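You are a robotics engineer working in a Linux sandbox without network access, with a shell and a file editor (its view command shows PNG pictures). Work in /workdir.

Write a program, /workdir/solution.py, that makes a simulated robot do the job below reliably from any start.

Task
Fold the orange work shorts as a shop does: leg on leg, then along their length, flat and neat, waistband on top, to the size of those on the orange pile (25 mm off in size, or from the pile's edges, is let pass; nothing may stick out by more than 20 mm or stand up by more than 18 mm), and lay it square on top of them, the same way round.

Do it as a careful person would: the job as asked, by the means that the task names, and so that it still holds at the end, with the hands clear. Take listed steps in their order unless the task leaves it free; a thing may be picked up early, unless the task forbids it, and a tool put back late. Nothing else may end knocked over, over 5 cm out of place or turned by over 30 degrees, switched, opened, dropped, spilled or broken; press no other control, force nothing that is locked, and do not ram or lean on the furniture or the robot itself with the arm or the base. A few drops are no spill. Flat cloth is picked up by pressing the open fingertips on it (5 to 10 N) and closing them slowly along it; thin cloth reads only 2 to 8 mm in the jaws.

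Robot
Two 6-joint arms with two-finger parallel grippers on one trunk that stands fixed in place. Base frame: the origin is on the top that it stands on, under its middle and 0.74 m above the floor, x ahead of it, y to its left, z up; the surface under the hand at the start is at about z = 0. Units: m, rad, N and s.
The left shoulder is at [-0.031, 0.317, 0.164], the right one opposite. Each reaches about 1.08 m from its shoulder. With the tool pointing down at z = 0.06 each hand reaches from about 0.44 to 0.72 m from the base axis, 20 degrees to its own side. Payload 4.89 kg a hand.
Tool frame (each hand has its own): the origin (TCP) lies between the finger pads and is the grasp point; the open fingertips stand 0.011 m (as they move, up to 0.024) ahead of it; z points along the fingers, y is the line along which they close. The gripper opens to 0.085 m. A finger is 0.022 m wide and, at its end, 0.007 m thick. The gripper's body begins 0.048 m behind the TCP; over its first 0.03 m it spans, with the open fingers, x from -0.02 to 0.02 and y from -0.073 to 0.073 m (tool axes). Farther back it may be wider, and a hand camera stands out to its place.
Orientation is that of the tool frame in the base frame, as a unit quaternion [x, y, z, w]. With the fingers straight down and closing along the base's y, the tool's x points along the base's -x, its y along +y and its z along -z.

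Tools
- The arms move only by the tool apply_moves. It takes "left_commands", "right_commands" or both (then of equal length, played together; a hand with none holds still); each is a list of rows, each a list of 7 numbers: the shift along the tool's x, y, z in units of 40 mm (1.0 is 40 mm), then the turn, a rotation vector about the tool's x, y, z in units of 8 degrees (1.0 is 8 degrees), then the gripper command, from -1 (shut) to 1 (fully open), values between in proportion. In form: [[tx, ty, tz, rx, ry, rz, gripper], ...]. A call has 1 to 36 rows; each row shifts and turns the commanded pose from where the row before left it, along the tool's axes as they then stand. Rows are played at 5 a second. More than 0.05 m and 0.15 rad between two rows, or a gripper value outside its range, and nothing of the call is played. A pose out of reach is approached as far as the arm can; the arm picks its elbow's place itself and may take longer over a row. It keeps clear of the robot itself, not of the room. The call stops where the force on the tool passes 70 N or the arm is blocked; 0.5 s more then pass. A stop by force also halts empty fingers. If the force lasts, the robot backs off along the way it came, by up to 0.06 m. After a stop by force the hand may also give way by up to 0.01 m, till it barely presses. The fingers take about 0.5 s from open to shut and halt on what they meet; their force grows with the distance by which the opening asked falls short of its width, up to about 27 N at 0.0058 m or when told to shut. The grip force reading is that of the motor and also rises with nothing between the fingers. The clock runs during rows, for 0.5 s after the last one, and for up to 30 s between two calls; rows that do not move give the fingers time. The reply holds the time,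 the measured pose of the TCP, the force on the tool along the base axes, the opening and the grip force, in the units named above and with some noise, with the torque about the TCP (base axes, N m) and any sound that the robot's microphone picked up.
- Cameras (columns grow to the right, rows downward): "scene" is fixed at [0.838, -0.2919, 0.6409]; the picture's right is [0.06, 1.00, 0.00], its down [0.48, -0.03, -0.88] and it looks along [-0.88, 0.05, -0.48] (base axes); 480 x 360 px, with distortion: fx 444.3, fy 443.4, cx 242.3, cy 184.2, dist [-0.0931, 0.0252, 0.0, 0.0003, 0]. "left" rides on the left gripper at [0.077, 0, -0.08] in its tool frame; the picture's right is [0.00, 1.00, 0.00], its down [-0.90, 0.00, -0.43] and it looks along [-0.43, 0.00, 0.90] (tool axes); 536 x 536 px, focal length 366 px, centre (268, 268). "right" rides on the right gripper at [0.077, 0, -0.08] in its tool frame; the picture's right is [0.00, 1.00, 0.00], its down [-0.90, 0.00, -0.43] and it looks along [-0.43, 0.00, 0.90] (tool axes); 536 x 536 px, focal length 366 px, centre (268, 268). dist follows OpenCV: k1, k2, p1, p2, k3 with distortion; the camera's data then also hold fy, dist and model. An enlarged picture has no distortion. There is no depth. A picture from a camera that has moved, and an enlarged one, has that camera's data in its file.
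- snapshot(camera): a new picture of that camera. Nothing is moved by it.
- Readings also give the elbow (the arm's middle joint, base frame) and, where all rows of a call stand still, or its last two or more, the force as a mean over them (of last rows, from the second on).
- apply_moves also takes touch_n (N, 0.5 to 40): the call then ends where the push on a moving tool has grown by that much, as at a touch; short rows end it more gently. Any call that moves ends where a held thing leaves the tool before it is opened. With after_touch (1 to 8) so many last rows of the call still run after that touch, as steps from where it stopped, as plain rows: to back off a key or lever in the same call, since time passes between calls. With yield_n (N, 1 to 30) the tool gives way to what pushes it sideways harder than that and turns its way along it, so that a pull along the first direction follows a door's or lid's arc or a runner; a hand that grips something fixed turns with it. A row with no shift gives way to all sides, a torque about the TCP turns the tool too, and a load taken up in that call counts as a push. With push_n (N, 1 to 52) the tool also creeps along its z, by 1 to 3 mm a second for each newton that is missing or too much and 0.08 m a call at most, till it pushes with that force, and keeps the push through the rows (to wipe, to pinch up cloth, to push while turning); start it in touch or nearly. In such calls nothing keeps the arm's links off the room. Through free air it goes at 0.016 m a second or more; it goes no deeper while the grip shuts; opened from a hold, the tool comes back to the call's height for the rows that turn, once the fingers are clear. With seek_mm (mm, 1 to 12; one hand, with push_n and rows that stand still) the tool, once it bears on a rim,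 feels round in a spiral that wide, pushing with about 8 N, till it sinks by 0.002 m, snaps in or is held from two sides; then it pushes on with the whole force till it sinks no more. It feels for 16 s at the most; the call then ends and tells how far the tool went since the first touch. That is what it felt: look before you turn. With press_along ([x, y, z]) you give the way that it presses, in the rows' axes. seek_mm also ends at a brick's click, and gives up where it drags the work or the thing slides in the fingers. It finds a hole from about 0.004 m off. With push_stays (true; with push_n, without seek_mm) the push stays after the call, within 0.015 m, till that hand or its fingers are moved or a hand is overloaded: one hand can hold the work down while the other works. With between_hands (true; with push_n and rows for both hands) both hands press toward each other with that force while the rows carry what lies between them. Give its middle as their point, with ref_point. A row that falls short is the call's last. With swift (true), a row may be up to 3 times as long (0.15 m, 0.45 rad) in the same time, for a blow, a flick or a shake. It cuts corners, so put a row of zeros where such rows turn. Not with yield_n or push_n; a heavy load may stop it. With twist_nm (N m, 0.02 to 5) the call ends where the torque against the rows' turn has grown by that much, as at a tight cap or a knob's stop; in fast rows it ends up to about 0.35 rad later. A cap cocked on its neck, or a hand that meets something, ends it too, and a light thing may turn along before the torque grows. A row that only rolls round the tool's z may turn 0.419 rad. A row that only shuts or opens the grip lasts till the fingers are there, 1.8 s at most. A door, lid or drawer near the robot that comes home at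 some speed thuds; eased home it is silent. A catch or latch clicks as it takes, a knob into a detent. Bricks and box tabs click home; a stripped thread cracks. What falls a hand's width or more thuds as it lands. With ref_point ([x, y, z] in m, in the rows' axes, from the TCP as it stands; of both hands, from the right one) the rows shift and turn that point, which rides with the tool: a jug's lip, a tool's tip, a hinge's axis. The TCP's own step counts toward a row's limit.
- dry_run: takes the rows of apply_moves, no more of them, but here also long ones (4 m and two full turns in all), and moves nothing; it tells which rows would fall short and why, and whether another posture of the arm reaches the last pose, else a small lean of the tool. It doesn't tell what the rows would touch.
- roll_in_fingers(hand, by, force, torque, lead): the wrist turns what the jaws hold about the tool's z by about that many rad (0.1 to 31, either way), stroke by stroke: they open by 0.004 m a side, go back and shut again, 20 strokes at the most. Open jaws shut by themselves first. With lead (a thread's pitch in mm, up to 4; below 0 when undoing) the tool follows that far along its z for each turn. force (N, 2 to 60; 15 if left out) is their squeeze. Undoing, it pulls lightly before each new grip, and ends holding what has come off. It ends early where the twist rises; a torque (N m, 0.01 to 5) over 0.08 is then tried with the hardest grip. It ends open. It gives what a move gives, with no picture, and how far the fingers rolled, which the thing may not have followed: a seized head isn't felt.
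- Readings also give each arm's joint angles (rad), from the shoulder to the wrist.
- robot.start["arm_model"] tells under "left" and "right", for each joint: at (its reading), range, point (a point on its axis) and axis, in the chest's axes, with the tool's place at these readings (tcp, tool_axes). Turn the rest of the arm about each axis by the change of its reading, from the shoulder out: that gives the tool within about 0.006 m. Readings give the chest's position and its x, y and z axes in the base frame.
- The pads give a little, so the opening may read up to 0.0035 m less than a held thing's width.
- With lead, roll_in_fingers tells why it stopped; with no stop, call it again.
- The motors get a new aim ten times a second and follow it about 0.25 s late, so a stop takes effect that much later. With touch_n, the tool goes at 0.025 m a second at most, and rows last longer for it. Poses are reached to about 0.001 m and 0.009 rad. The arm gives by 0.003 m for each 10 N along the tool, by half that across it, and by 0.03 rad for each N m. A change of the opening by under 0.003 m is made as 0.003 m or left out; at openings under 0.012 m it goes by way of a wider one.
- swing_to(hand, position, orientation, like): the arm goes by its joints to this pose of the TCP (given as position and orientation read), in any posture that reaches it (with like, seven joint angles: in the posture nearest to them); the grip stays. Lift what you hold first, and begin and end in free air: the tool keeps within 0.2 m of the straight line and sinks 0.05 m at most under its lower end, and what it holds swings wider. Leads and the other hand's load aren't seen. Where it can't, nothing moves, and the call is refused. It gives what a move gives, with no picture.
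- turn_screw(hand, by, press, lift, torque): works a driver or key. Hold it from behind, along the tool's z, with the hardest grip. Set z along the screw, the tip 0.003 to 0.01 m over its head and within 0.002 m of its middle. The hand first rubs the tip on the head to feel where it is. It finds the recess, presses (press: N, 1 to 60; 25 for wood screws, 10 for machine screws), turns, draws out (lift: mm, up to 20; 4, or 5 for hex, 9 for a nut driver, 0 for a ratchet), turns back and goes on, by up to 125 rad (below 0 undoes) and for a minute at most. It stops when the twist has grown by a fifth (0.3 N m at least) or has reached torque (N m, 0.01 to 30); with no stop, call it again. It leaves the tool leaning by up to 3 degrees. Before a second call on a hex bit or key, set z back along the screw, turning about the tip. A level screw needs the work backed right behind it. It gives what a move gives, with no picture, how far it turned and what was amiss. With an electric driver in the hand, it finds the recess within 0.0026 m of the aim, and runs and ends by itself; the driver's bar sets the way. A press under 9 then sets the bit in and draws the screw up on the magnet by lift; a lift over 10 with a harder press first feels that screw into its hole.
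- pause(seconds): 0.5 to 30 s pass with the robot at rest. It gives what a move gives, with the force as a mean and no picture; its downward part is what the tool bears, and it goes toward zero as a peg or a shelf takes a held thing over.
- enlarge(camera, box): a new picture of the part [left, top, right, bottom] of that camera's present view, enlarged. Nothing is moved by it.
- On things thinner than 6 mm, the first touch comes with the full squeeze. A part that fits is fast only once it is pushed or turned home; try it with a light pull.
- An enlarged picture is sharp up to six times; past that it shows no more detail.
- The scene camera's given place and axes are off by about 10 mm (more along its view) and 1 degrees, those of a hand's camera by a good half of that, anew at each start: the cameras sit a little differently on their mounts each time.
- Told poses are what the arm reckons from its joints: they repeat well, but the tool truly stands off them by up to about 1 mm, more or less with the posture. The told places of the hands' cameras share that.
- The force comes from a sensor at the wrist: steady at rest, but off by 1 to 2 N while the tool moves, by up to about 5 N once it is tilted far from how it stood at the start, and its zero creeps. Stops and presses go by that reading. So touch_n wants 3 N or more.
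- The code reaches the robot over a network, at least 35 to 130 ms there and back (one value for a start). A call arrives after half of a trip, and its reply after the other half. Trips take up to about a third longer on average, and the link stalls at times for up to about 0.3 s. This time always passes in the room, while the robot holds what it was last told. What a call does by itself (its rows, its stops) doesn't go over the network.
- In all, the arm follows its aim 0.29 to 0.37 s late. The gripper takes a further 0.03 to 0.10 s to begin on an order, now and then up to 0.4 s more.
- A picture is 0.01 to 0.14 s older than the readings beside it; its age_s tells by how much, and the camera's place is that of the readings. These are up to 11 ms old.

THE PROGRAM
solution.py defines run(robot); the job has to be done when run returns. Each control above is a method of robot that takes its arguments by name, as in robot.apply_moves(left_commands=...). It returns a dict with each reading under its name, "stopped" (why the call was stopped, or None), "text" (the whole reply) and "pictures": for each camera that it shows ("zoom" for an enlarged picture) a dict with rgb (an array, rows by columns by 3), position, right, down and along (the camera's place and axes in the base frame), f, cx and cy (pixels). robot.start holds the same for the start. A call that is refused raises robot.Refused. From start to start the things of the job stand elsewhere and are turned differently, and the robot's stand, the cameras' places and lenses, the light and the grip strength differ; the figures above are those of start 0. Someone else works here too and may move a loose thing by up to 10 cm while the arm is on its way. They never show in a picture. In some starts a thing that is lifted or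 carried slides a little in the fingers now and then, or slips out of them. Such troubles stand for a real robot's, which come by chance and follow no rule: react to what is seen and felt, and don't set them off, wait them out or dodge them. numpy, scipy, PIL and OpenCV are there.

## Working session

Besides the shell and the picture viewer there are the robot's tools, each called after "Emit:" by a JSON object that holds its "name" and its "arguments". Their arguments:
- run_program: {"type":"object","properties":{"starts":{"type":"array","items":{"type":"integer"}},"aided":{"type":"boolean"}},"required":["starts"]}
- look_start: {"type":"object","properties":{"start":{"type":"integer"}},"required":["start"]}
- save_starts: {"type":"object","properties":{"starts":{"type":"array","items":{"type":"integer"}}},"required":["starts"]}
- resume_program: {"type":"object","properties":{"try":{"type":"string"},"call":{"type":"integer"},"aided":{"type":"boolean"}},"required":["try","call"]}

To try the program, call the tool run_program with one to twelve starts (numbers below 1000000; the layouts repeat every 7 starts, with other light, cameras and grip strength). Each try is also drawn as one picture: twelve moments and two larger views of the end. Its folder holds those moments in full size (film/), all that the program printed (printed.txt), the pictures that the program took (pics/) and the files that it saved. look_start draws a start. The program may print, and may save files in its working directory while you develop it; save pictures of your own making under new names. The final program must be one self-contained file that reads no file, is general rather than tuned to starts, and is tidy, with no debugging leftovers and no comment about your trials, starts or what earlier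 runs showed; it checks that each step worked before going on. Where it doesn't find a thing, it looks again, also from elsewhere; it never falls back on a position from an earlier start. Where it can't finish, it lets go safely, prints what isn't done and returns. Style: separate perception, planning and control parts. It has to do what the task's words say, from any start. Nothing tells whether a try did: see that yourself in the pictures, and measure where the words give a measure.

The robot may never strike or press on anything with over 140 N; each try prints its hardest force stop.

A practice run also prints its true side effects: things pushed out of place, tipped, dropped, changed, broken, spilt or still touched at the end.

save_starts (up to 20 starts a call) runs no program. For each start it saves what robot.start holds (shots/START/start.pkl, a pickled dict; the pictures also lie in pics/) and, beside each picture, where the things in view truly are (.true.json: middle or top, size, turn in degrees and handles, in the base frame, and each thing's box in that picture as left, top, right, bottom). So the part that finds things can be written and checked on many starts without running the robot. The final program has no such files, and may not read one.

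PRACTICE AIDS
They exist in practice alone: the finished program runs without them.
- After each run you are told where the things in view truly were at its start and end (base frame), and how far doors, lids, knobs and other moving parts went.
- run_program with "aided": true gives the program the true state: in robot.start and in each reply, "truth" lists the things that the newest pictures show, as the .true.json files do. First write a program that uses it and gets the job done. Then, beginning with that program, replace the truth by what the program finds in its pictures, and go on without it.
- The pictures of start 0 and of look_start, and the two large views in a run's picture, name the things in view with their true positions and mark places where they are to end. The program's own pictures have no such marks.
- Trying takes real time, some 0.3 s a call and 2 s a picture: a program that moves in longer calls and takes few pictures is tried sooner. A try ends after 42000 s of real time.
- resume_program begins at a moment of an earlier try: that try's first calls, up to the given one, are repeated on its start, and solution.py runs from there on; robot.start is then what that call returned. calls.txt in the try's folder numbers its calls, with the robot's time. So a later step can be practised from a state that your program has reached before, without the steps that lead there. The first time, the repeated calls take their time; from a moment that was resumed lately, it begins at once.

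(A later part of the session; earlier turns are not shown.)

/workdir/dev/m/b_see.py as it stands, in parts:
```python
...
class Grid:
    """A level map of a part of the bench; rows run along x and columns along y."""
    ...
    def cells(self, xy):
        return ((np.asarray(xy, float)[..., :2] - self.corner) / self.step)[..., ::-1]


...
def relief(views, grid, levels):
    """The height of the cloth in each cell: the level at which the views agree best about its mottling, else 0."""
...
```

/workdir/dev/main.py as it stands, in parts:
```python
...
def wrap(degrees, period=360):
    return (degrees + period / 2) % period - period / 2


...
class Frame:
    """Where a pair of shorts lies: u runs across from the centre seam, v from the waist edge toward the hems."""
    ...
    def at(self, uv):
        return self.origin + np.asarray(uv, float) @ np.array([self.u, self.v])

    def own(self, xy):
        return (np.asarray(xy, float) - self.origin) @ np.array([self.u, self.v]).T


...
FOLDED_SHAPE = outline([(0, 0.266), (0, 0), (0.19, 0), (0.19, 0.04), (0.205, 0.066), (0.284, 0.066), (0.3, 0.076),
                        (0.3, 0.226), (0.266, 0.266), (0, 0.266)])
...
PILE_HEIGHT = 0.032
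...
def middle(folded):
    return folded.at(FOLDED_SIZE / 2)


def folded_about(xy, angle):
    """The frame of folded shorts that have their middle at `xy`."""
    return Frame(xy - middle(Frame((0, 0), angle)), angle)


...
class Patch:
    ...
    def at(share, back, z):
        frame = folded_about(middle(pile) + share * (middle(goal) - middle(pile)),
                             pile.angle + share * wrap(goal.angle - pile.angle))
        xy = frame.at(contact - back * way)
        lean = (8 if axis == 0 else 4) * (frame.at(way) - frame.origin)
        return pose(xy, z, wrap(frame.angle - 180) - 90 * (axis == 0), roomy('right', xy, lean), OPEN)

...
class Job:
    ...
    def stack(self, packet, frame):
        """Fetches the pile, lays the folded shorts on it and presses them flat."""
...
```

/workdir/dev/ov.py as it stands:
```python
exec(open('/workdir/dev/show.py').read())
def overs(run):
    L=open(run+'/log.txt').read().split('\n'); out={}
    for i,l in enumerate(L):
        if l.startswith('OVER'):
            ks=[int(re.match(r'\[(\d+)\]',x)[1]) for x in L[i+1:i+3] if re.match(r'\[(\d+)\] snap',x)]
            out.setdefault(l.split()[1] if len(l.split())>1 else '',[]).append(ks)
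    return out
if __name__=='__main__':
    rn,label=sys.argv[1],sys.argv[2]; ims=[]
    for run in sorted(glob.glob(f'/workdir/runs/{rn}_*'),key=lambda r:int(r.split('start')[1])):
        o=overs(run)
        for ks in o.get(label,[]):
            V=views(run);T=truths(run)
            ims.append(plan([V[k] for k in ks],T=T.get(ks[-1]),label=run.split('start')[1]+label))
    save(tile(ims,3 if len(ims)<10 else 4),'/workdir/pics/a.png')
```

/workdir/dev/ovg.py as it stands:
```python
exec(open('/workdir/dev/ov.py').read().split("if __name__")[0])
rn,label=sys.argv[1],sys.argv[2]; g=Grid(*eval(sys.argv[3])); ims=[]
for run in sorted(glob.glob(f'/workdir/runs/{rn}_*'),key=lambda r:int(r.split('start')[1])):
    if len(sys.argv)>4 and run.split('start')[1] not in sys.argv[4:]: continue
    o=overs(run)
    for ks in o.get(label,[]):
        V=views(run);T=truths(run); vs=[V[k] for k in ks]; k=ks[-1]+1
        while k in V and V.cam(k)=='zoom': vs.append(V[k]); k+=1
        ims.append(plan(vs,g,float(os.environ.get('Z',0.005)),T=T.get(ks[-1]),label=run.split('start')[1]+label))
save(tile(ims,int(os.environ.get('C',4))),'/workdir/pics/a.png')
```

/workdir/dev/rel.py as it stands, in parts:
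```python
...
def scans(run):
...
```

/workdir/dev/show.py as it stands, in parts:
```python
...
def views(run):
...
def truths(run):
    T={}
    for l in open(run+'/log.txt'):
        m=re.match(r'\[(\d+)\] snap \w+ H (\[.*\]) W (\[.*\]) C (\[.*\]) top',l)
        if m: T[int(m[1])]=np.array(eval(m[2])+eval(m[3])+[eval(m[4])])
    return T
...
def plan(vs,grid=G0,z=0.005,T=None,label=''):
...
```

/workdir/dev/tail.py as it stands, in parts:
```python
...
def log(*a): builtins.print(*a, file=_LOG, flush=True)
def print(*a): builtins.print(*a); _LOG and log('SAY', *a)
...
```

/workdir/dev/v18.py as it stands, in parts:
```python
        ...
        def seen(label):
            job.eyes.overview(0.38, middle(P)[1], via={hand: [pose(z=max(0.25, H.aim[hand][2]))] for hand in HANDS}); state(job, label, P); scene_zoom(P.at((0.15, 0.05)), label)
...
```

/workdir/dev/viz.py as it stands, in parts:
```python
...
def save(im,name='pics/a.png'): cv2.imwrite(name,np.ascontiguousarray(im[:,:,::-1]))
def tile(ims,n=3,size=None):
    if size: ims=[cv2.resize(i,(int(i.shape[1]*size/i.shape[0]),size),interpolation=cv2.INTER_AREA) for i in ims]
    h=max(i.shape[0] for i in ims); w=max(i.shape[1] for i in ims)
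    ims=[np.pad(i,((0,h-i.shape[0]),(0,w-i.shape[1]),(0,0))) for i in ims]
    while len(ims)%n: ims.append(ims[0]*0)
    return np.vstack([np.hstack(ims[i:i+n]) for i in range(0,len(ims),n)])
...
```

View /workdir/pics/a.png

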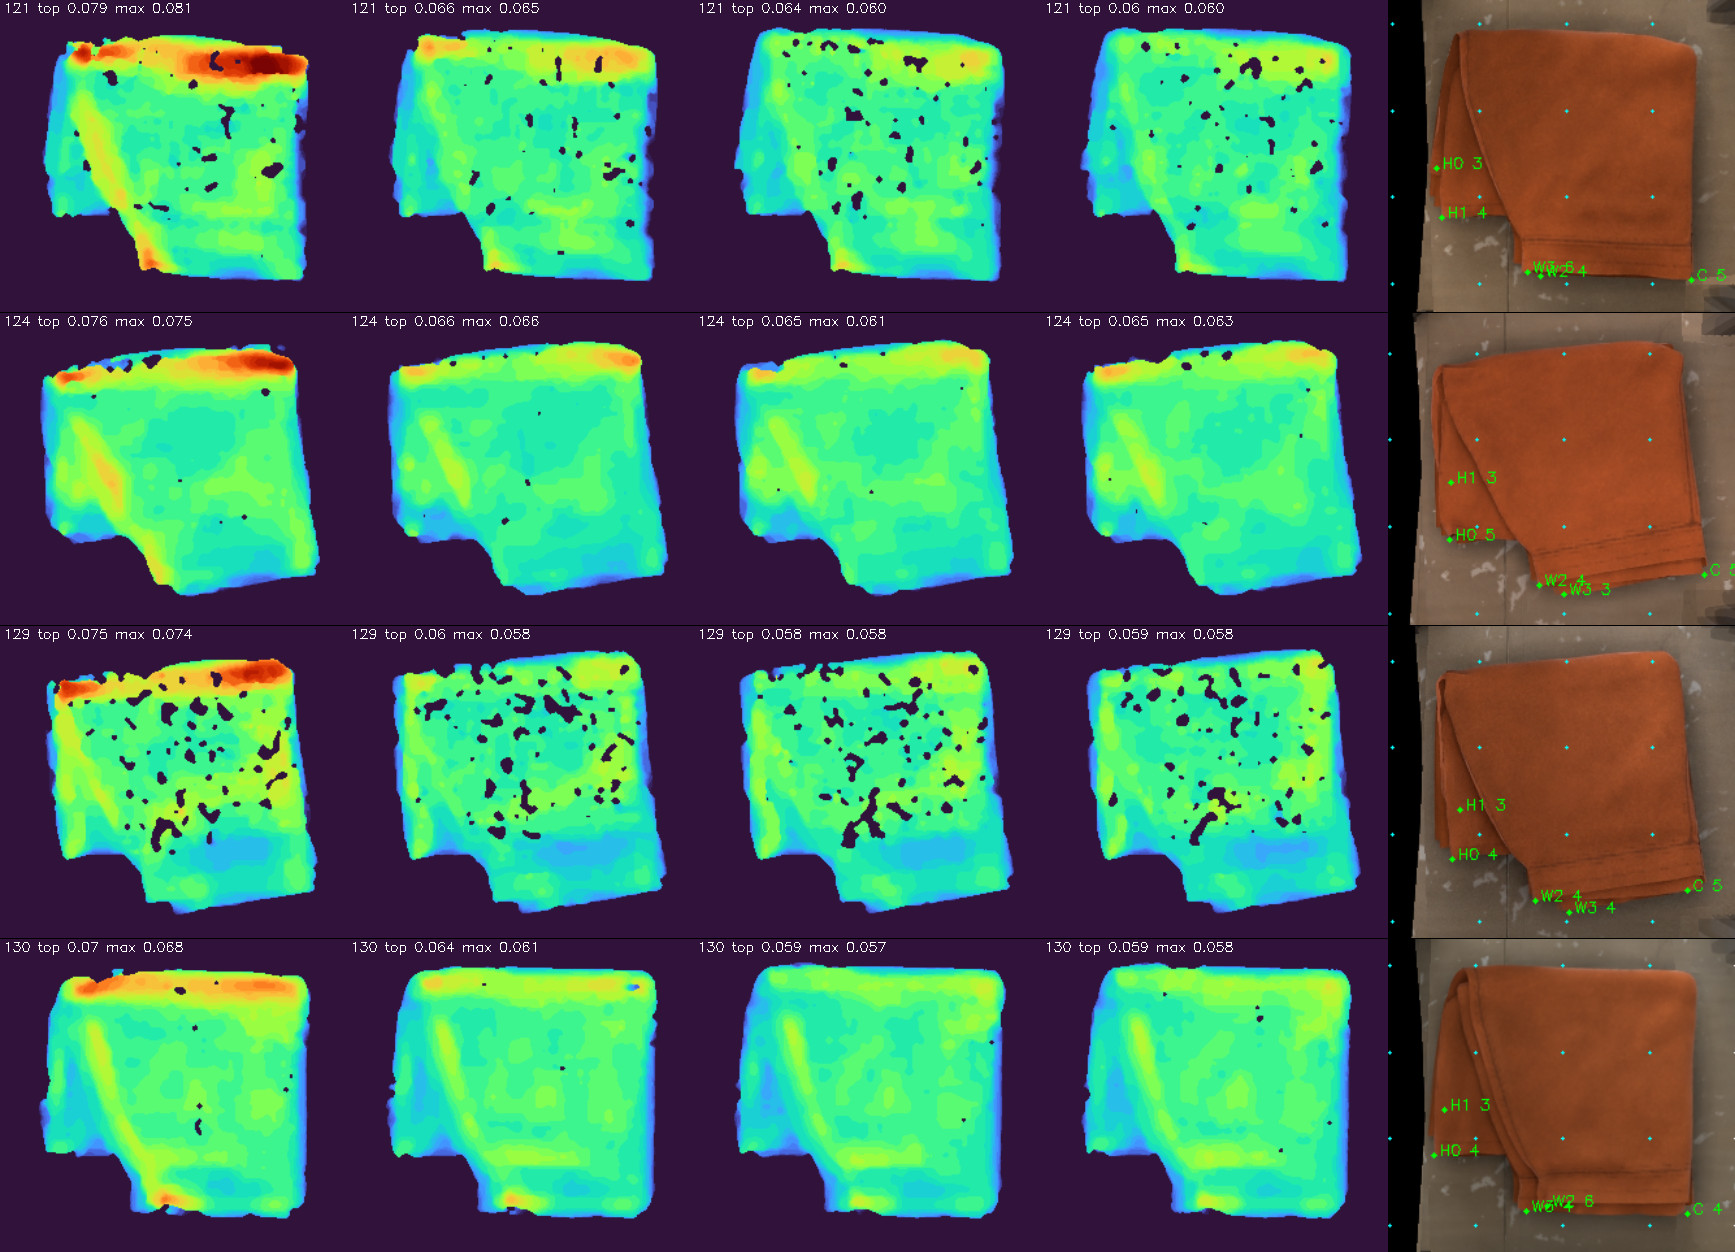

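```bash
cd /workdir && for s in 121 129 128 131; do echo == $s; grep -B5 -A1 "^SAY Taking" runs/020_start$s/log.txt | grep -v snap | cut -c1-330; done; echo; for d in runs/01[789]_* runs/020_*; do awk -v d=$d '/^PILE/{p=1} p&&/^\[/&&!/snap/{ if (match($0,/g[0-9.]+ \|/)) {l=substr($0,RSTART+1,RLENGTH-3)+0; if (l<30) {n=split($0,a,/ g/); printf "%s/%s ", l, a[3]+0; c++}} } END{if(c)print d}' $d/log.txt; done | cut -c1-200
```

```text
== 121
[28] t=55.9 (16 rows 4.5s, real 59) | l [0.362 0.35  0.421] F[0.2, -0.5, 0.2] g85.3 | r [0.415 0.089 0.027] F[-0.1, 0.5, 7.1] g5.1  
[29] t=60.4 (19 rows 4.5s, real 110) | l [ 0.36  -0.001  0.361] F[0.0, 0.0, -0.2] g85.3 | r [ 0.409 -0.561  0.221] F[0.5, 0.4, -0.7] g4.8  
TIP [ 0.224 -0.201] from [ 0.41 -0.56  0.2 ] L 0.50 H0 0.011 H1 0.077
[31] t=62.2 (14 rows 1.8s, real 39) | l [ 0.24  -0.205  0.104] F[0.9, -0.1, 0.3] g55.8 | r [ 0.409 -0.561  0.221] F[0.5, 0.2, -1.1] g4.8  left hand out of reach, approached as far as the arm can: row 5 (row 5: the arm would meet the other arm; short by 0.03 m and 0.017 rad)
SAY Taking the job up again: the left hand fell short
[32] t=63.8 (11 rows 1.6s, real 38) | l [ 0.239 -0.205  0.107] F[1.2, -0.6, -0.2] g25.5 | r [ 0.409 -0.561  0.221] F[0.5, 0.3, -1.3] g4.8  left hand out of reach, approached as far as the arm can: row 1 (row 1: the arm would meet the other arm; short by 0.033 m and 0.0 rad)
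== 129
[28] t=53.1 (8 rows 2.5s, real 63) | l [0.449 0.162 0.55 ] F[0.1, -0.3, -1.4] g2.8 | r [ 0.453 -0.163  0.551] F[0.4, 0.4, -1.6] g2.8  
[29] t=54.8 (2 rows 1.7s, real 33) | l [0.45  0.176 0.554] F[0.1, -3.2, -1.3] g2.8 | r [ 0.449 -0.176  0.554] F[0.4, 2.7, -1.3] g2.8 stopped in row 2 (left hand): the force on the tool changed by as much 
SPAN 0.352
[30] t=57.4 (9 rows 2.6s, real 51) | l [0.45  0.175 0.554] F[0.0, -3.2, -1.1] g2.8 | r [ 0.45  -0.176  0.554] F[0.0, 3.0, -0.8] g2.8  
[31] t=62.9 (24 rows 5.5s, real 153) | l [0.135 0.15  0.046] F[1.7, -54.1, 0.5] g3.1 | r [ 0.139 -0.16   0.043] F[0.4, 53.7, 2.1] g2.8  
SAY Taking the job up again: the left hand fell short
[32] t=64.9 (2 rows 2.0s, real 60) | l [0.132 0.166 0.042] F[0.3, -0.7, 0.0] g50.4 | r [ 0.137 -0.176  0.038] F[0.0, 1.5, 0.1] g49.6  
== 128
[67] t=141.1 (5 rows 1.7s, real 4) | l [0.36  0.36  0.431] F[0.4, -0.6, -0.5] g85.3 | r [ 0.359 -0.155  0.461] F[-0.5, 1.2, 0.7] g85.3  
PILE [ 0.356 -0.205] 1.4 0.92 ([0.357, -0.208, 0.024], 1.0)
[69] t=146.0 (18 rows 4.9s, real 105) | l [0.257 0.024 0.031] F[0.8, 2.8, 19.8] g11.6 | r [0.471 0.013 0.032] F[-1.7, 0.6, 17.7] g6.1  
[70] t=149.7 (15 rows 3.7s, real 116) | l [ 0.509 -0.078  0.353] F[-0.3, -2.1, -2.4] g7.1 | r [ 0.498 -0.294  0.357] F[0.1, 3.6, -0.6] g4.1  
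SAY Taking the job up again: a ply slid out of the fingers
[71] t=151.3 (5 rows 1.6s, real 52) | l [ 0.45  -0.08   0.154] F[0.0, -1.3, 0.2] g7.1 | r [ 0.45  -0.294  0.154] F[-0.3, 2.0, 0.5] g4.1  
== 131
[28] t=54.6 (8 rows 2.4s, real 58) | l [0.454 0.163 0.55 ] F[-0.4, -0.6, -1.3] g3.6 | r [ 0.451 -0.16   0.548] F[-0.4, 0.9, -1.8] g2.8  
[29] t=56.3 (2 rows 1.7s, real 36) | l [0.449 0.176 0.554] F[-0.2, -2.8, -1.4] g3.6 | r [ 0.449 -0.176  0.554] F[-0.7, 3.2, -1.5] g2.8 stopped in row 2 (right hand): the force on the tool changed by as muc 
SPAN 0.351
[30] t=58.9 (9 rows 2.6s, real 55) | l [0.45  0.175 0.553] F[-0.2, -3.0, -1.2] g3.6 | r [ 0.449 -0.175  0.555] F[-1.2, 3.1, -1.6] g2.8  
[31] t=64.7 (24 rows 5.8s, real 149) | l [0.135 0.163 0.04 ] F[-0.4, -0.2, 0.2] g0.0 | r [ 0.134 -0.176  0.041] F[0.8, -1.0, -0.1] g2.8 stopped in row 24 (left hand): the held thing left the tool; the comma 
SAY Taking the job up again: stopped in row 24 (left hand): the held thing left the tool; the commanded pose is now the measured one
[32] t=65.8 (2 rows 1.1s, real 29) | l [0.135 0.164 0.041] F[-0.5, 0.3, -0.1] g50.1 | r [ 0.133 -0.177  0.042] F[-0.1, -1.6, -0.6] g50.4  
--
FLAT [ 0.099 -0.034] -0.5 0.029 lack [-0.002  0.008  0.019  0.001  0.021  0.001  0.025  0.005  0.029  0.002  0.037 -0.011] crotch 0.28 top 0.028 Wz [0.01  0.012]
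WAIST [ 0.099 -0.034] -0.6 0.28065226117191083 0.35406634847206325
[37] t=75.1 (15 rows 5.2s, real 79) | l [0.129 0.133 0.028] F[0.2, -3.8, 7.9] g4.5 | r [ 0.127 -0.207  0.027] F[-0.1, 0.6, 9.2] g1.1  
[38] t=78.8 (14 rows 3.7s, real 98) | l [0.453 0.159 0.548] F[-0.1, 0.2, -2.4] g3.9 | r [ 0.453 -0.159  0.548] F[0.5, 0.5, -0.6] g0.0  
SAY Taking the job up again: the cloth left the right hand
[39] t=80.9 (7 rows 2.1s, real 57) | l [0.453 0.159 0.548] F[-0.5, 0.1, -2.3] g3.9 | r [ 0.359 -0.35   0.421] F[-0.1, 0.9, 0.2] g85.1  

9.5/10.4 7.6/7.3 7.6/7.6 runs/017_start84
8.1/8.7 6.8/5.9 6.8/5.9 22.9/83.7 6.8/83.7 runs/017_start86
10.7/8.4 7.2/6.4 7.2/6.4 15.9/83.2 9.3/83.2 runs/017_start89
10.8/10.8 7.6/6.8 7.6/6.8 runs/017_start92
10.7/10.4 8.1/7.5 8.1/7.5 runs/017_start93
9.6/9.1 7.2/6.7 7.2/6.7 19.7/19.7 19.9/85.2 runs/018_start100
9.6/8 6.7/6.4 7/6.4 19.8/19.5 19.8/85.1 runs/018_start102
10/10.4 8.5/7.8 8.9/7.8 20.4/20.4 20.4/85.1 runs/018_start104
9.6/10.8 6.8/7.6 6.8/7.6 20/20 20.4/85.2 runs/018_start106
7.7/12.3 6.4/7.3 6.4/7.3 20.5/19.6 20/84.7 runs/018_start98
10.1/10.5 6.7/6.3 6.7/6.7 runs/019_start108
9.4/8.6 4/4.3 4/4.3 25.9/83.2 4.7/83.2 runs/019_start115
8.4/10.1 7.3/7.3 7.3/7.7 runs/019_start116
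10.5/8.5 9.2/6.5 9.2/6.5 runs/020_start121
12.8/10.4 6.8/7.2 6.8/7.2 runs/020_start124
11.6/6.1 7.1/4.1 7.1/4.1 15/84 6.8/84 runs/020_start128
8.4/7.3 7.3/5.9 7.3/5.9 runs/020_start129
8.4/7.6 7.2/6.1 7.2/6.1 runs/020_start130
```

```bash
cd /workdir && C=6 python3 dev/ovg.py 020 HH "0.0,0.62,-0.4,0.4,0.0024"
```

```text
(no output)
```

View /workdir/pics/a.png

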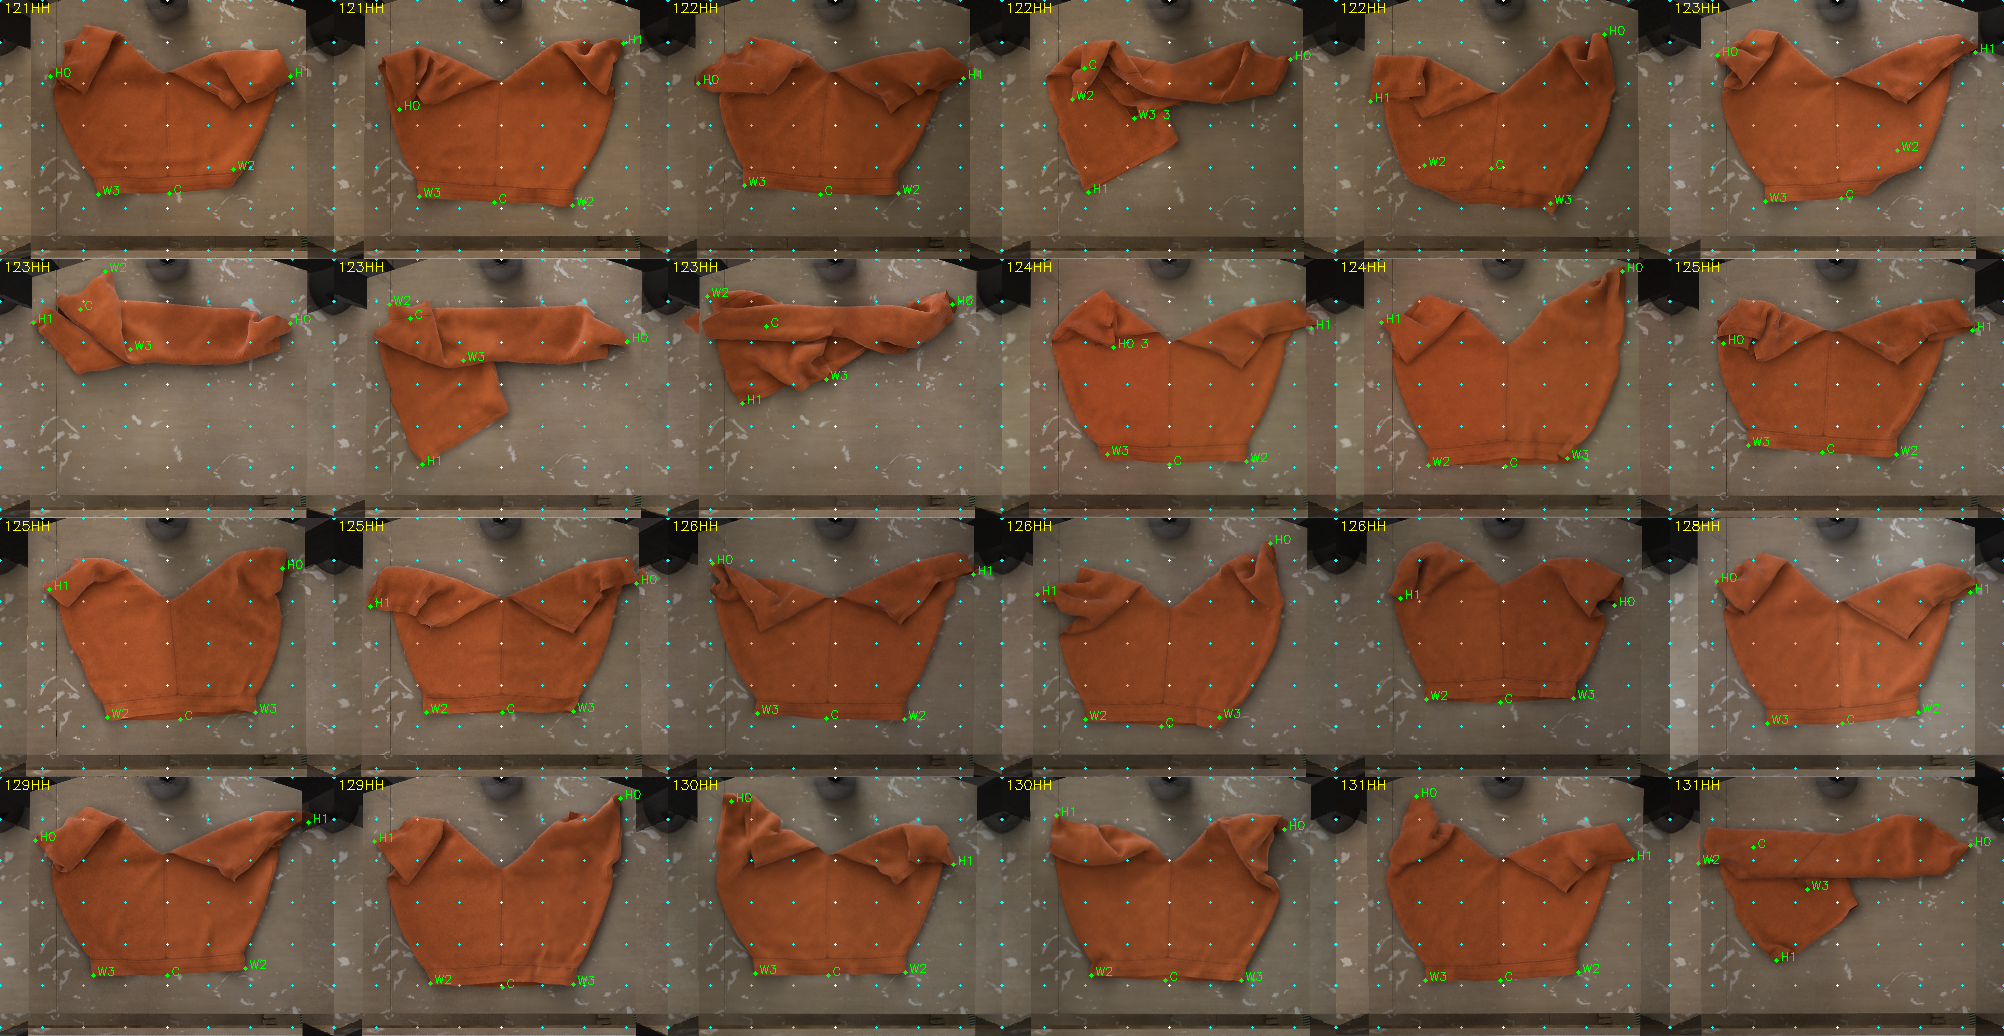

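```bash
cd /workdir && cat > dev/ten.py <<'E'
import sys,glob,re
for rn in sys.argv[1:]:
  for run in sorted(glob.glob(f'/workdir/runs/{rn}_*'),key=lambda r:int(r.split('start')[1])):
    L=open(run+'/log.txt').read().split('\n')
    for i,l in enumerate(L):
        if l.startswith('SPAN') and float(l.split()[1])<0.4:
            mv=[x for x in L[i-4:i] if ' rows ' in x][-3:]+[x for x in L[i+1:i+6] if ' rows ' in x][:2]
            g=lambda x:re.findall(r' g([\d.]+)',x)[:2]; F=lambda x:[eval(f)[1] for f in re.findall(r'F(\[.*?\])',x)[:2]]; P=lambda x:[float(p.split()[1]) for p in re.findall(r'\| [lr] \[(.*?)\]',x)]
            fl=next((x for x in L[i:i+14] if x.startswith('FLAT')),'')
            m=re.match(r'FLAT \[.*?\] (\S+) (\S+) lack \[(.*?)\] crotch (\S+) top (\S+)',fl)
            print(run[-12:],l,'g',g(mv[0]),g(mv[-3]),'F',F(mv[-3]),F(mv[-1]),'y',P(mv[-1]),m and (m[2],[round(float(v)*1000) for v in m[3].split()][:10],m[4],m[5]))
E
python3 dev/ten.py 018 019 020 | tr -d "',"; C=5 python3 dev/ovg.py 020 flat "0.04,0.62,-0.36,0.36,0.0018"
```

```text
/018_start96 SPAN 0.33 g [4.1 3.2] [3.2 3.2] F [-2.5 2.4] [-4.7 4.8] y [0.15 -0.163] (0.08 [36 -1 37 5 49 2 60 1 80 2] 0.277 0.039)
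/018_start96 SPAN 0.329 g [3.6 4.1] [3.2 4.1] F [-2.8 2.5] [-2.3 3.3] y [0.152 -0.164] (0.054 [16 5 20 4 42 4 48 3 54 -1] 0.286 0.037)
/018_start96 SPAN 0.319 g [4.1 5.2] [2.8 3.6] F [-2.7 2.8] [0.2 -0.3] y [0.149 -0.158] (0.076 [10 34 1 27 10 52 19 61 15 76] 0.281 0.034)
/018_start96 SPAN 0.328 g [2.8 4.1] [2.8 3.6] F [-2.6 2.8] [-2.5 2.2] y [0.153 -0.162] (0.071 [8 21 1 31 11 53 19 57 17 71] 0.275 0.033)
/018_start97 SPAN 0.3 g [8.4 2.7] [8.0 2.7] F [-3.5 3.5] [-6.5 4.8] y [0.14 -0.151] (0.069 [5 69 0 66 0 58 5 53 19 46] 0.288 0.044)
/018_start98 SPAN 0.352 g [4.0 2.9] [3.3 2.9] F [-3.2 2.8] [-4.1 4.1] y [0.165 -0.174] (0.016 [0 -8 1 7 3 9 6 14 15 16] 0.284 0.034)
018_start100 SPAN 0.353 g [3.6 7.7] [3.6 7.2] F [-2.7 2.3] [-6.8 5.8] y [0.162 -0.174] (0.01 [0 5 0 4 4 0 8 0 10 4] 0.279 0.027)
018_start101 SPAN 0.235 g [6.4 8.1] [4.4 5.2] F [0.2 1.4] [-21.9 21.9] y [0.097 -0.109] (inf [-5 147 3 195 3 182 -4 181 -1 199] 0.25 0.053)
018_start102 SPAN 0.354 g [8.3 3.2] [8.0 2.9] F [-3.2 3.2] [-2.7 1.9] y [0.163 -0.175] (0.01 [6 -7 1 3 0 4 6 6 10 3] 0.277 0.045)
018_start103 SPAN 0.268 g [8.6 5.9] [8.2 4.7] F [-3.2 3.0] [-12.2 11.2] y [0.123 -0.133] (0.125 [62 0 107 3 118 2 116 -10 125 0] 0.246 0.05)
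018_start104 SPAN 0.346 g [8.5 8.5] [8.1 8.1] F [-3.6 3.7] [-4.5 3.8] y [0.163 -0.171] (0.023 [1 5 2 6 3 5 6 -2 12 5] 0.263 0.03)
018_start105 SPAN 0.294 g [7.1 6.8] [5.4 4.1] F [-2.5 1.6] [-16.3 15.6] y [0.135 -0.141] (inf [26 97 -15 11 1 -21 12 -53 66 77] 0.278 0.043)
018_start105 SPAN 0.291 g [4.4 8.8] [4.4 7.5] F [-3.0 1.5] [-8.1 6.8] y [0.134 -0.145] (0.071 [44 10 71 3 67 1 52 -1 47 5] 0.261 0.044)
018_start105 SPAN 0.215 g [5.4 6.8] [5.4 5.1] F [-9.0 7.8] [-0.1 -1.0] y [0.101 -0.113] None
018_start106 SPAN 0.352 g [7.2 3.6] [3.6 3.2] F [-2.6 2.7] [-2.4 1.2] y [0.165 -0.173] (0.011 [11 -4 3 5 0 4 3 3 9 4] 0.279 0.032)
018_start107 SPAN 0.28 g [8.3 8.1] [8.1 2.9] F [-2.3 2.3] [-4.6 3.6] y [0.126 -0.139] (0.089 [-4 89 5 85 3 75 -3 67 -3 56] 0.288 0.055)
018_start107 SPAN 0.224 g [6.8 6.8] [3.1 4.7] F [-1.8 1.7] [-3.1 2.0] y [0.099 -0.108] (inf [105 6 110 3 114 2 114 0 125 -2] 0.284 0.049)
019_start108 SPAN 0.355 g [8.8 8.4] [7.6 8.4] F [-2.8 2.7] [-14.0 13.8] y [0.163 -0.17] (0.018 [5 -1 2 1 1 4 2 9 0 18] 0.276 0.033)
019_start109 SPAN 0.362 g [3.2 3.2] [2.7 3.2] F [-3.6 3.1] [-30.0 29.1] y [0.161 -0.172] (inf [8 2 0 9 5 30 -3 30 2 44] 0.236 0.045)
019_start110 SPAN 0.361 g [3.2 3.6] [3.2 3.2] F [-2.8 3.0] [-7.6 6.5] y [0.168 -0.176] None
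019_start111 SPAN 0.355 g [5.9 8.8] [3.2 8.5] F [-3.7 2.8] [0.0 0.5] y [0.167 -0.174] None
019_start113 SPAN 0.343 g [8.4 3.2] [8.4 3.2] F [-2.6 2.6] [-2.6 1.9] y [0.157 -0.168] None
019_start115 SPAN 0.361 g [6.1 6.1] [2.9 2.9] F [-3.6 3.9] [-1.7 2.2] y [0.167 -0.179] (0.014 [0 0 2 5 4 4 4 8 14 11] 0.273 0.041)
019_start116 SPAN 0.354 g [6.3 8.4] [4.6 3.8] F [-2.3 2.7] [-1.6 1.4] y [0.165 -0.175] (0.013 [3 -8 3 13 4 10 0 -2 2 1] 0.275 0.038)
019_start119 SPAN 0.37 g [2.9 3.5] [2.9 3.5] F [-1.1 1.6] [-0.8 0.5] y [0.171 -0.185] None
020_start121 SPAN 0.352 g [7.5 4.1] [3.1 2.7] F [-3.6 2.5] [-4.3 4.5] y [0.164 -0.175] (0.011 [0 0 2 6 3 5 4 8 11 8] 0.28 0.026)
020_start122 SPAN 0.366 g [3.8 8.4] [3.5 7.3] F [-3.2 3.7] [-2.4 3.3] y [0.173 -0.179] (0.019 [-8 -1 7 0 10 1 14 6 19 9] 0.279 0.041)
020_start122 SPAN 0.37 g [3.2 3.8] [2.8 3.5] F [-2.1 2.7] [0.2 0.4] y [0.173 -0.185] (0.051 [-14 -2 -1 3 19 1 36 0 51 4] 0.285 0.046)
020_start124 SPAN 0.342 g [4.0 7.9] [3.2 3.2] F [-3.5 3.6] [-4.2 3.2] y [0.159 -0.169] (0.021 [-1 17 7 7 9 5 11 2 21 3] 0.277 0.034)
020_start124 SPAN 0.37 g [6.5 3.2] [4.0 3.2] F [-3.4 3.6] [-4.4 3.2] y [0.174 -0.185] (0.008 [-1 -2 -1 -1 1 1 1 5 1 8] 0.278 0.036)
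020_start125 SPAN 0.35 g [3.1 3.1] [2.9 2.9] F [-2.8 2.2] [-4.6 4.8] y [0.158 -0.171] (0.021 [13 2 0 2 3 1 0 0 10 3] 0.265 0.036)
020_start125 SPAN 0.351 g [3.1 3.6] [3.1 3.6] F [-3.7 3.2] [-21.7 21.4] y [0.16 -0.167] (0.033 [2 9 -2 2 4 12 0 -2 4 10] 0.253 0.041)
020_start126 SPAN 0.34 g [3.1 2.8] [2.8 2.8] F [-2.6 2.1] [-7.4 7.4] y [0.157 -0.167] (0.06 [9 8 14 1 31 1 44 -2 60 5] 0.266 0.042)
020_start128 SPAN 0.351 g [6.5 3.1] [2.7 3.1] F [-2.7 3.1] [-4.5 5.0] y [0.166 -0.172] (0.014 [1 -2 0 2 1 1 3 7 9 12] 0.272 0.031)
020_start129 SPAN 0.352 g [2.8 2.8] [2.8 2.8] F [-3.2 2.7] [-54.1 53.7] y [0.15 -0.16] (inf [-31 1 -16 1 -1 6 -6 -6 4 0] 0.229 0.034)
020_start129 SPAN 0.352 g [3.1 3.9] [3.1 3.9] F [-3.8 3.9] [-8.5 8.6] y [0.163 -0.173] (0.018 [0 -5 0 0 1 1 0 4 7 6] 0.268 0.032)
020_start130 SPAN 0.353 g [7.6 3.4] [6.8 3.0] F [-2.5 2.6] [-3.9 3.4] y [0.164 -0.176] (0.036 [11 1 0 5 7 3 22 1 36 1] 0.276 0.033)
020_start130 SPAN 0.359 g [3.0 2.7] [3.0 2.7] F [-3.2 2.7] [-3.0 3.5] y [0.167 -0.178] (0.03 [-2 4 -17 1 5 1 18 0 30 3] 0.275 0.031)
020_start130 SPAN 0.365 g [8.0 4.2] [7.6 4.2] F [-3.1 3.5] [-5.2 5.0] y [0.17 -0.18] (0.016 [4 0 4 2 6 4 -5 7 7 6] 0.27 0.03)
020_start131 SPAN 0.351 g [4.5 3.1] [3.6 2.8] F [-2.8 3.2] [-0.2 -1.0] y [0.163 -0.176] (0.029 [-2 8 19 1 21 1 25 5 29 2] 0.28 0.028)
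```

View /workdir/pics/a.png

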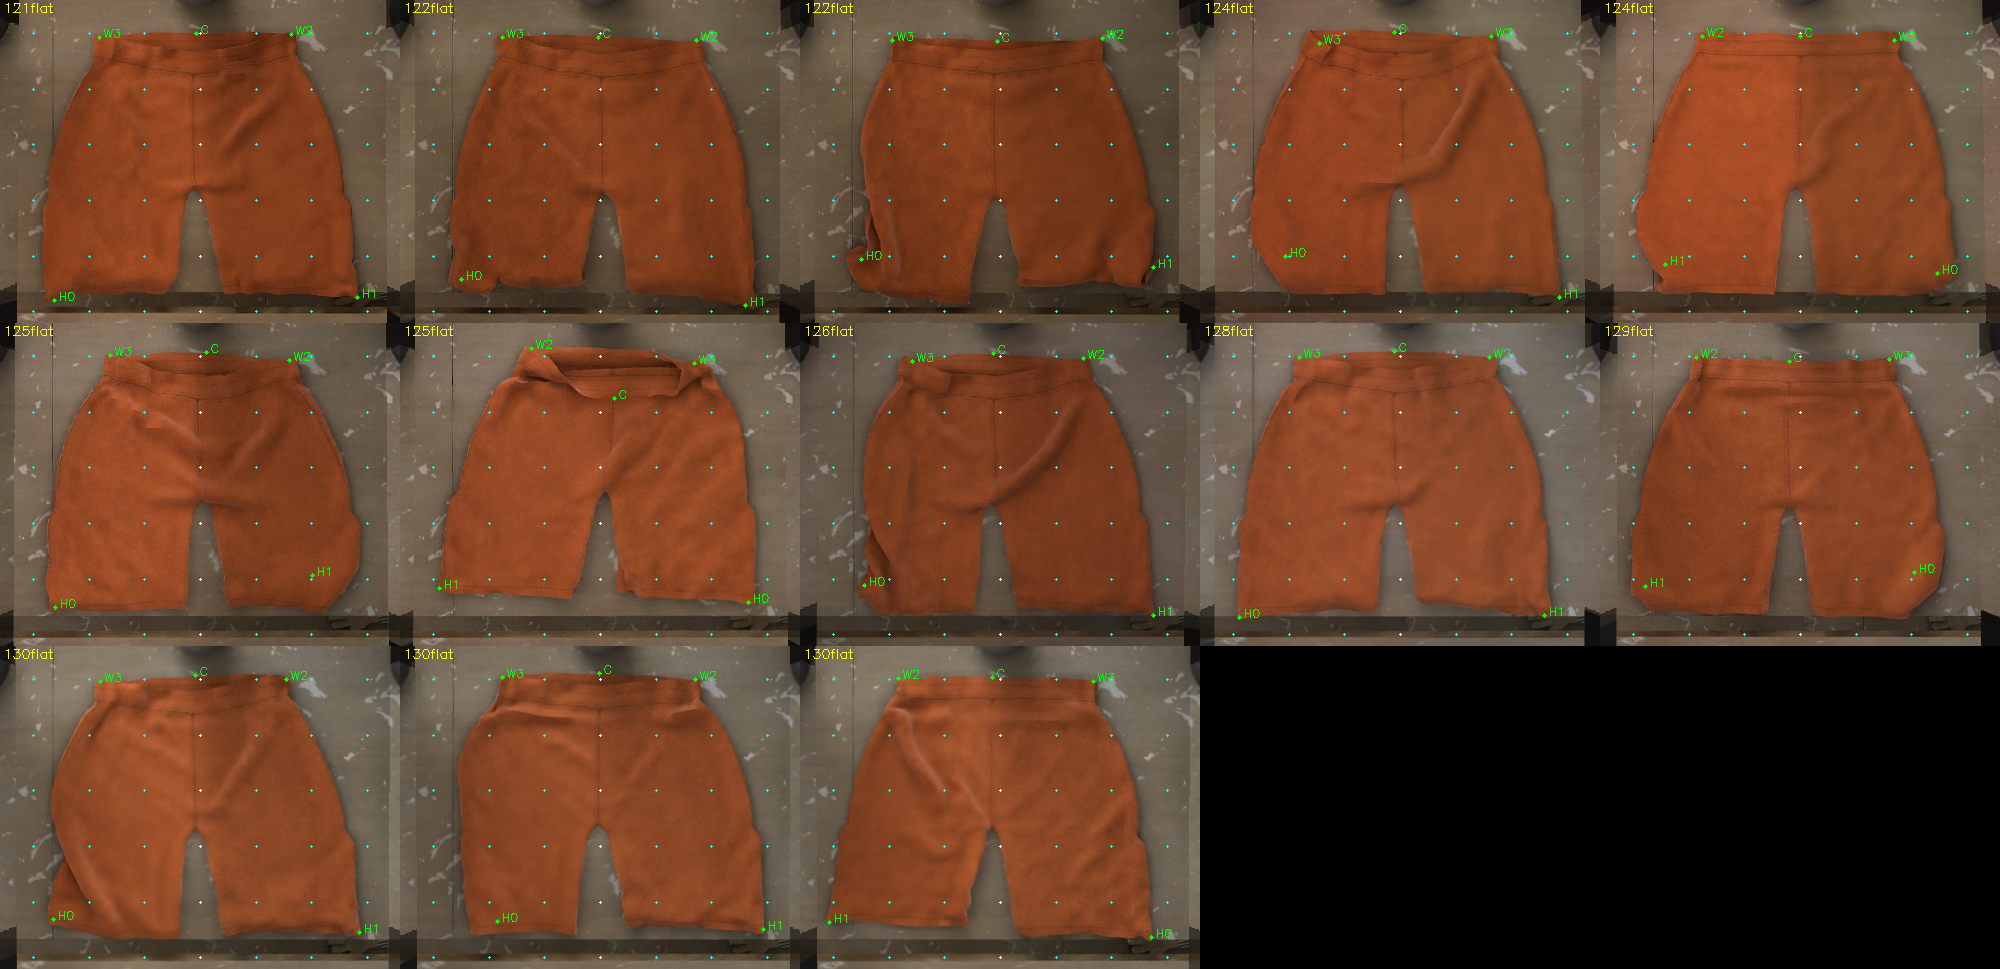

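```bash
cd /workdir && cat > dev/size.py <<'E'
exec(open('/workdir/dev/rel.py').read().split("if __name__=='__main__':\n  rn")[0])
rn=sys.argv[1]; ims=[]
for run in sorted(glob.glob(f'/workdir/runs/{rn}_*'),key=lambda r:int(r.split('start')[1])):
    S=scans(run); s=run.split('start')[1]
    if not S or (len(sys.argv)>2 and s not in sys.argv[2:]): continue
    V=views(run); T=truths(run); L=open(run+'/log.txt').read().split('\n')
    for ks,xy,top in (S if os.environ.get('ALL') else S[-1:]):
        i=next(i for i,l in enumerate(L) if l.startswith(f'[{ks[0]}] snap')); pl=[l for l in L[:i] if l.startswith('PILE')][-1]
        m=re.match(r'PILE \[(.*?)\] (\S+) \S+ (.*)',pl); seen=folded_about(np.array(m[1].split(),float),180+float(m[2])); tr=eval(m[3]) or (middle(seen),float(m[2]))
        box=Frame(np.array(tr[0][:2]),180+tr[1])
        vs=[V[k] for k in ks]; grid=Grid(xy[0]-0.18,xy[0]+0.18,xy[1]-0.2,xy[1]+0.2,0.0015); H=relief(vs,grid,PILE_HEIGHT+np.arange(-0.005,0.06,0.0015))
        m=ndimage.binary_opening(ndimage.binary_fill_holes(H>0.0335),iterations=2); P=np.stack([grid.x[m],grid.y[m]],1)
        o=box.own(P); r=cv2.minAreaRect((o*1000).astype(np.float32)); q=seen.own(P)
        print(s,'top',top,round(H.max(),4),'true-box frame',o.min(0),o.max(0),'size',np.ptp(o,axis=0),'rect',np.round(r[1]),round(wrap(r[2],90),1),'| seen frame',q.min(0),q.max(0),'box in seen',seen.own(box.origin),round(box.angle-seen.angle,1))
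        g2=Grid(xy[0]-0.18,xy[0]+0.18,xy[1]-0.2,xy[1]+0.2,0.0008); im=plan(vs,g2,0.045,T=T.get(ks[-1]),label=s)
        cv2.polylines(im,[g2.cells(box.at(np.array([(-1,-1),(1,-1),(1,1),(-1,1)])*(0.1585,0.139))).round().astype(np.int32)],True,(0,255,255),1)
        cv2.polylines(im,[g2.cells(seen.at(FOLDED_SHAPE)).round().astype(np.int32)],True,(255,255,0),1)
        for c in cv2.findContours(m.astype(np.uint8),cv2.RETR_EXTERNAL,cv2.CHAIN_APPROX_NONE)[0]: cv2.polylines(im,[g2.cells(grid.xy(c[:,0])).round().astype(np.int32)],True,(255,255,255),1)
        ims.append(im)
save(tile(ims,4),'/workdir/pics/a.png')
E
python3 dev/size.py 020; ALL=1 python3 dev/size.py 020 121 130 | cut -c1-130;  python3 dev/size.py 020 >/dev/null
```

```text
121 top 0.06 0.06 true-box frame [-0.161 -0.143] [0.153 0.154] size [0.314 0.297] rect [311. 287.] 2.8 | seen frame [-0.004 -0.01 ] [0.308 0.282] box in seen [0.155 0.13 ] 1.0
124 top 0.065 0.063 true-box frame [-0.161 -0.141] [0.152 0.15 ] size [0.312 0.29 ] rect [308. 288.] 1.8 | seen frame [-0.003 -0.012] [0.307 0.276] box in seen [0.155 0.128] 1.2
129 top 0.059 0.0585 true-box frame [-0.158 -0.145] [0.14  0.152] size [0.297 0.297] rect [296. 296.] 0.9 | seen frame [-0.001 -0.016] [0.296 0.28 ] box in seen [0.156 0.129] 0.7
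130 top 0.059 0.0585 true-box frame [-0.163 -0.142] [0.152 0.16 ] size [0.315 0.301] rect [309. 290.] 4.0 | seen frame [-0.005 -0.009] [0.308 0.288] box in seen [0.156 0.13 ] 1.0
121 top 0.079 0.081 true-box frame [-0.159 -0.141] [0.149 0.144] size [0.308 0.285] rect [305. 281.] 1.7 | seen frame [-0.002 -0.0
121 top 0.066 0.0645 true-box frame [-0.161 -0.141] [0.15  0.152] size [0.311 0.293] rect [309. 285.] 2.4 | seen frame [-0.004 -0.
121 top 0.064 0.06 true-box frame [-0.161 -0.143] [0.152 0.154] size [0.312 0.297] rect [312. 286.] 3.2 | seen frame [-0.004 -0.01
121 top 0.06 0.06 true-box frame [-0.161 -0.143] [0.153 0.154] size [0.314 0.297] rect [311. 287.] 2.8 | seen frame [-0.004 -0.01 
130 top 0.07 0.0675 true-box frame [-0.163 -0.142] [0.153 0.152] size [0.317 0.293] rect [309. 284.] 3.2 | seen frame [-0.006 -0.0
130 top 0.064 0.0615 true-box frame [-0.163 -0.142] [0.153 0.155] size [0.316 0.297] rect [311. 288.] 2.9 | seen frame [-0.005 -0.
130 top 0.059 0.057 true-box frame [-0.165 -0.142] [0.152 0.16 ] size [0.317 0.301] rect [310. 289.] 4.1 | seen frame [-0.007 -0.0
130 top 0.059 0.0585 true-box frame [-0.163 -0.142] [0.152 0.16 ] size [0.315 0.301] rect [309. 290.] 4.0 | seen frame [-0.005 -0.
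```

View /workdir/pics/a.png

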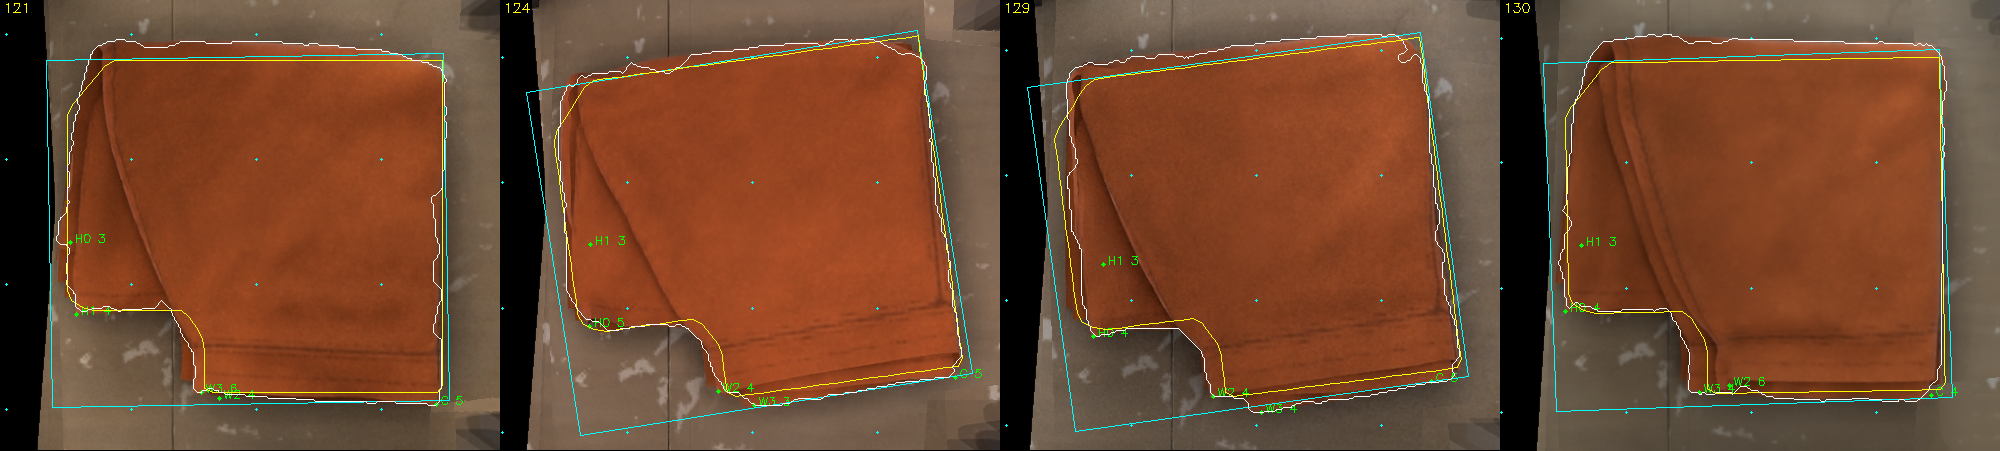

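```bash
cd /workdir && Z=0.012 C=5 python3 dev/ovg.py 020 packet "0.2,0.6,-0.04,0.36,0.001" && cp pics/a.png pics/b.png && C=5 python3 dev/ovg.py 020 half "0.04,0.6,-0.06,0.36,0.00105" && python3 -c "
import cv2,numpy as np
a=cv2.imread('/workdir/pics/a.png');b=cv2.imread('/workdir/pics/b.png');w=max(a.shape[1],b.shape[1])
cv2.imwrite('/workdir/pics/a.png',np.vstack([np.pad(x,((0,0),(0,w-x.shape[1]),(0,0))) for x in (a,b)]))"; for s in 121 124 128 129 130; do grep -A3 '^STRIP' runs/020_start$s/log.txt | grep rows | tail -3 | cut -c1-150; done
```

```text
[79] t=175.8 (22 rows 5.7s, real 86) | l [0.363 0.238 0.029] F[0.9, -1.6, 11.8] g7.1 | r [0.356 0.023 0.03 ] F[-2.0, 1.3, 11.0] g7.1  
[80] t=179.5 (15 rows 3.7s, real 144) | l [0.475 0.323 0.326] F[-2.3, -0.3, -0.9] g6.5 | r [0.255 0.333 0.325] F[2.4, -0.5, -0.7] g6.8  
[81] t=182.4 (11 rows 2.9s, real 124) | l [0.474 0.02  0.044] F[-4.7, 1.0, 0.4] g6.5 | r [0.251 0.031 0.044] F[4.3, 0.4, 1.8] g6.8  
[77] t=174.7 (22 rows 5.9s, real 108) | l [0.369 0.239 0.029] F[1.2, -1.6, 7.6] g7.6 | r [0.356 0.023 0.03 ] F[0.9, 0.4, 10.2] g11.2  
[78] t=178.5 (15 rows 3.8s, real 164) | l [0.477 0.323 0.327] F[-1.6, -0.4, -1.7] g6.8 | r [0.253 0.332 0.326] F[1.9, -0.3, -1.0] g9.2  
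[79] t=181.4 (11 rows 2.9s, real 116) | l [0.476 0.021 0.044] F[-0.5, 0.4, 0.4] g6.8 | r [0.252 0.031 0.045] F[0.7, 1.9, 2.7] g8.8  
[51] t=106.1 (22 rows 5.5s, real 66) | l [0.353 0.234 0.029] F[-0.1, -1.2, 16.5] g9.2 | r [0.346 0.019 0.029] F[0.7, 1.0, 13.7] g7.5  
[52] t=109.8 (15 rows 3.7s, real 107) | l [0.471 0.322 0.325] F[-1.7, -0.4, -0.9] g6.8 | r [0.253 0.334 0.323] F[1.3, 0.9, -1.7] g6.8  
[53] t=112.6 (11 rows 2.8s, real 86) | l [0.472 0.021 0.044] F[-2.2, 0.8, 0.9] g6.8 | r [0.252 0.031 0.045] F[2.8, 0.8, 1.3] g6.8  
[77] t=171.7 (22 rows 5.9s, real 105) | l [0.376 0.223 0.029] F[0.7, -2.1, 11.5] g7.6 | r [0.361 0.009 0.029] F[0.7, 0.4, 12.0] g8.4  
[78] t=175.4 (15 rows 3.7s, real 149) | l [0.472 0.323 0.326] F[-1.9, -0.2, -0.6] g6.4 | r [0.255 0.334 0.324] F[1.5, -0.2, -1.1] g6.4  
[79] t=178.5 (11 rows 3.1s, real 131) | l [0.472 0.021 0.043] F[-3.0, 0.1, 1.3] g6.4 | r [0.251 0.031 0.046] F[3.0, 0.3, -0.4] g6.4  
[96] t=231.5 (22 rows 6.3s, real 88) | l [0.358 0.223 0.03 ] F[-3.6, -1.9, 16.3] g9.1 | r [0.352 0.001 0.029] F[-0.1, 0.7, 10.6] g8.7  
[97] t=235.3 (15 rows 3.8s, real 105) | l [0.484 0.329 0.324] F[-3.8, 0.3, -1.5] g6.5 | r [0.254 0.329 0.325] F[4.7, -0.1, -1.2] g7.6  
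[98] t=238.4 (11 rows 3.1s, real 77) | l [0.486 0.025 0.045] F[-5.1, 1.4, 0.8] g6.5 | r [0.255 0.029 0.044] F[5.8, 1.1, 0.3] g7.6  
```

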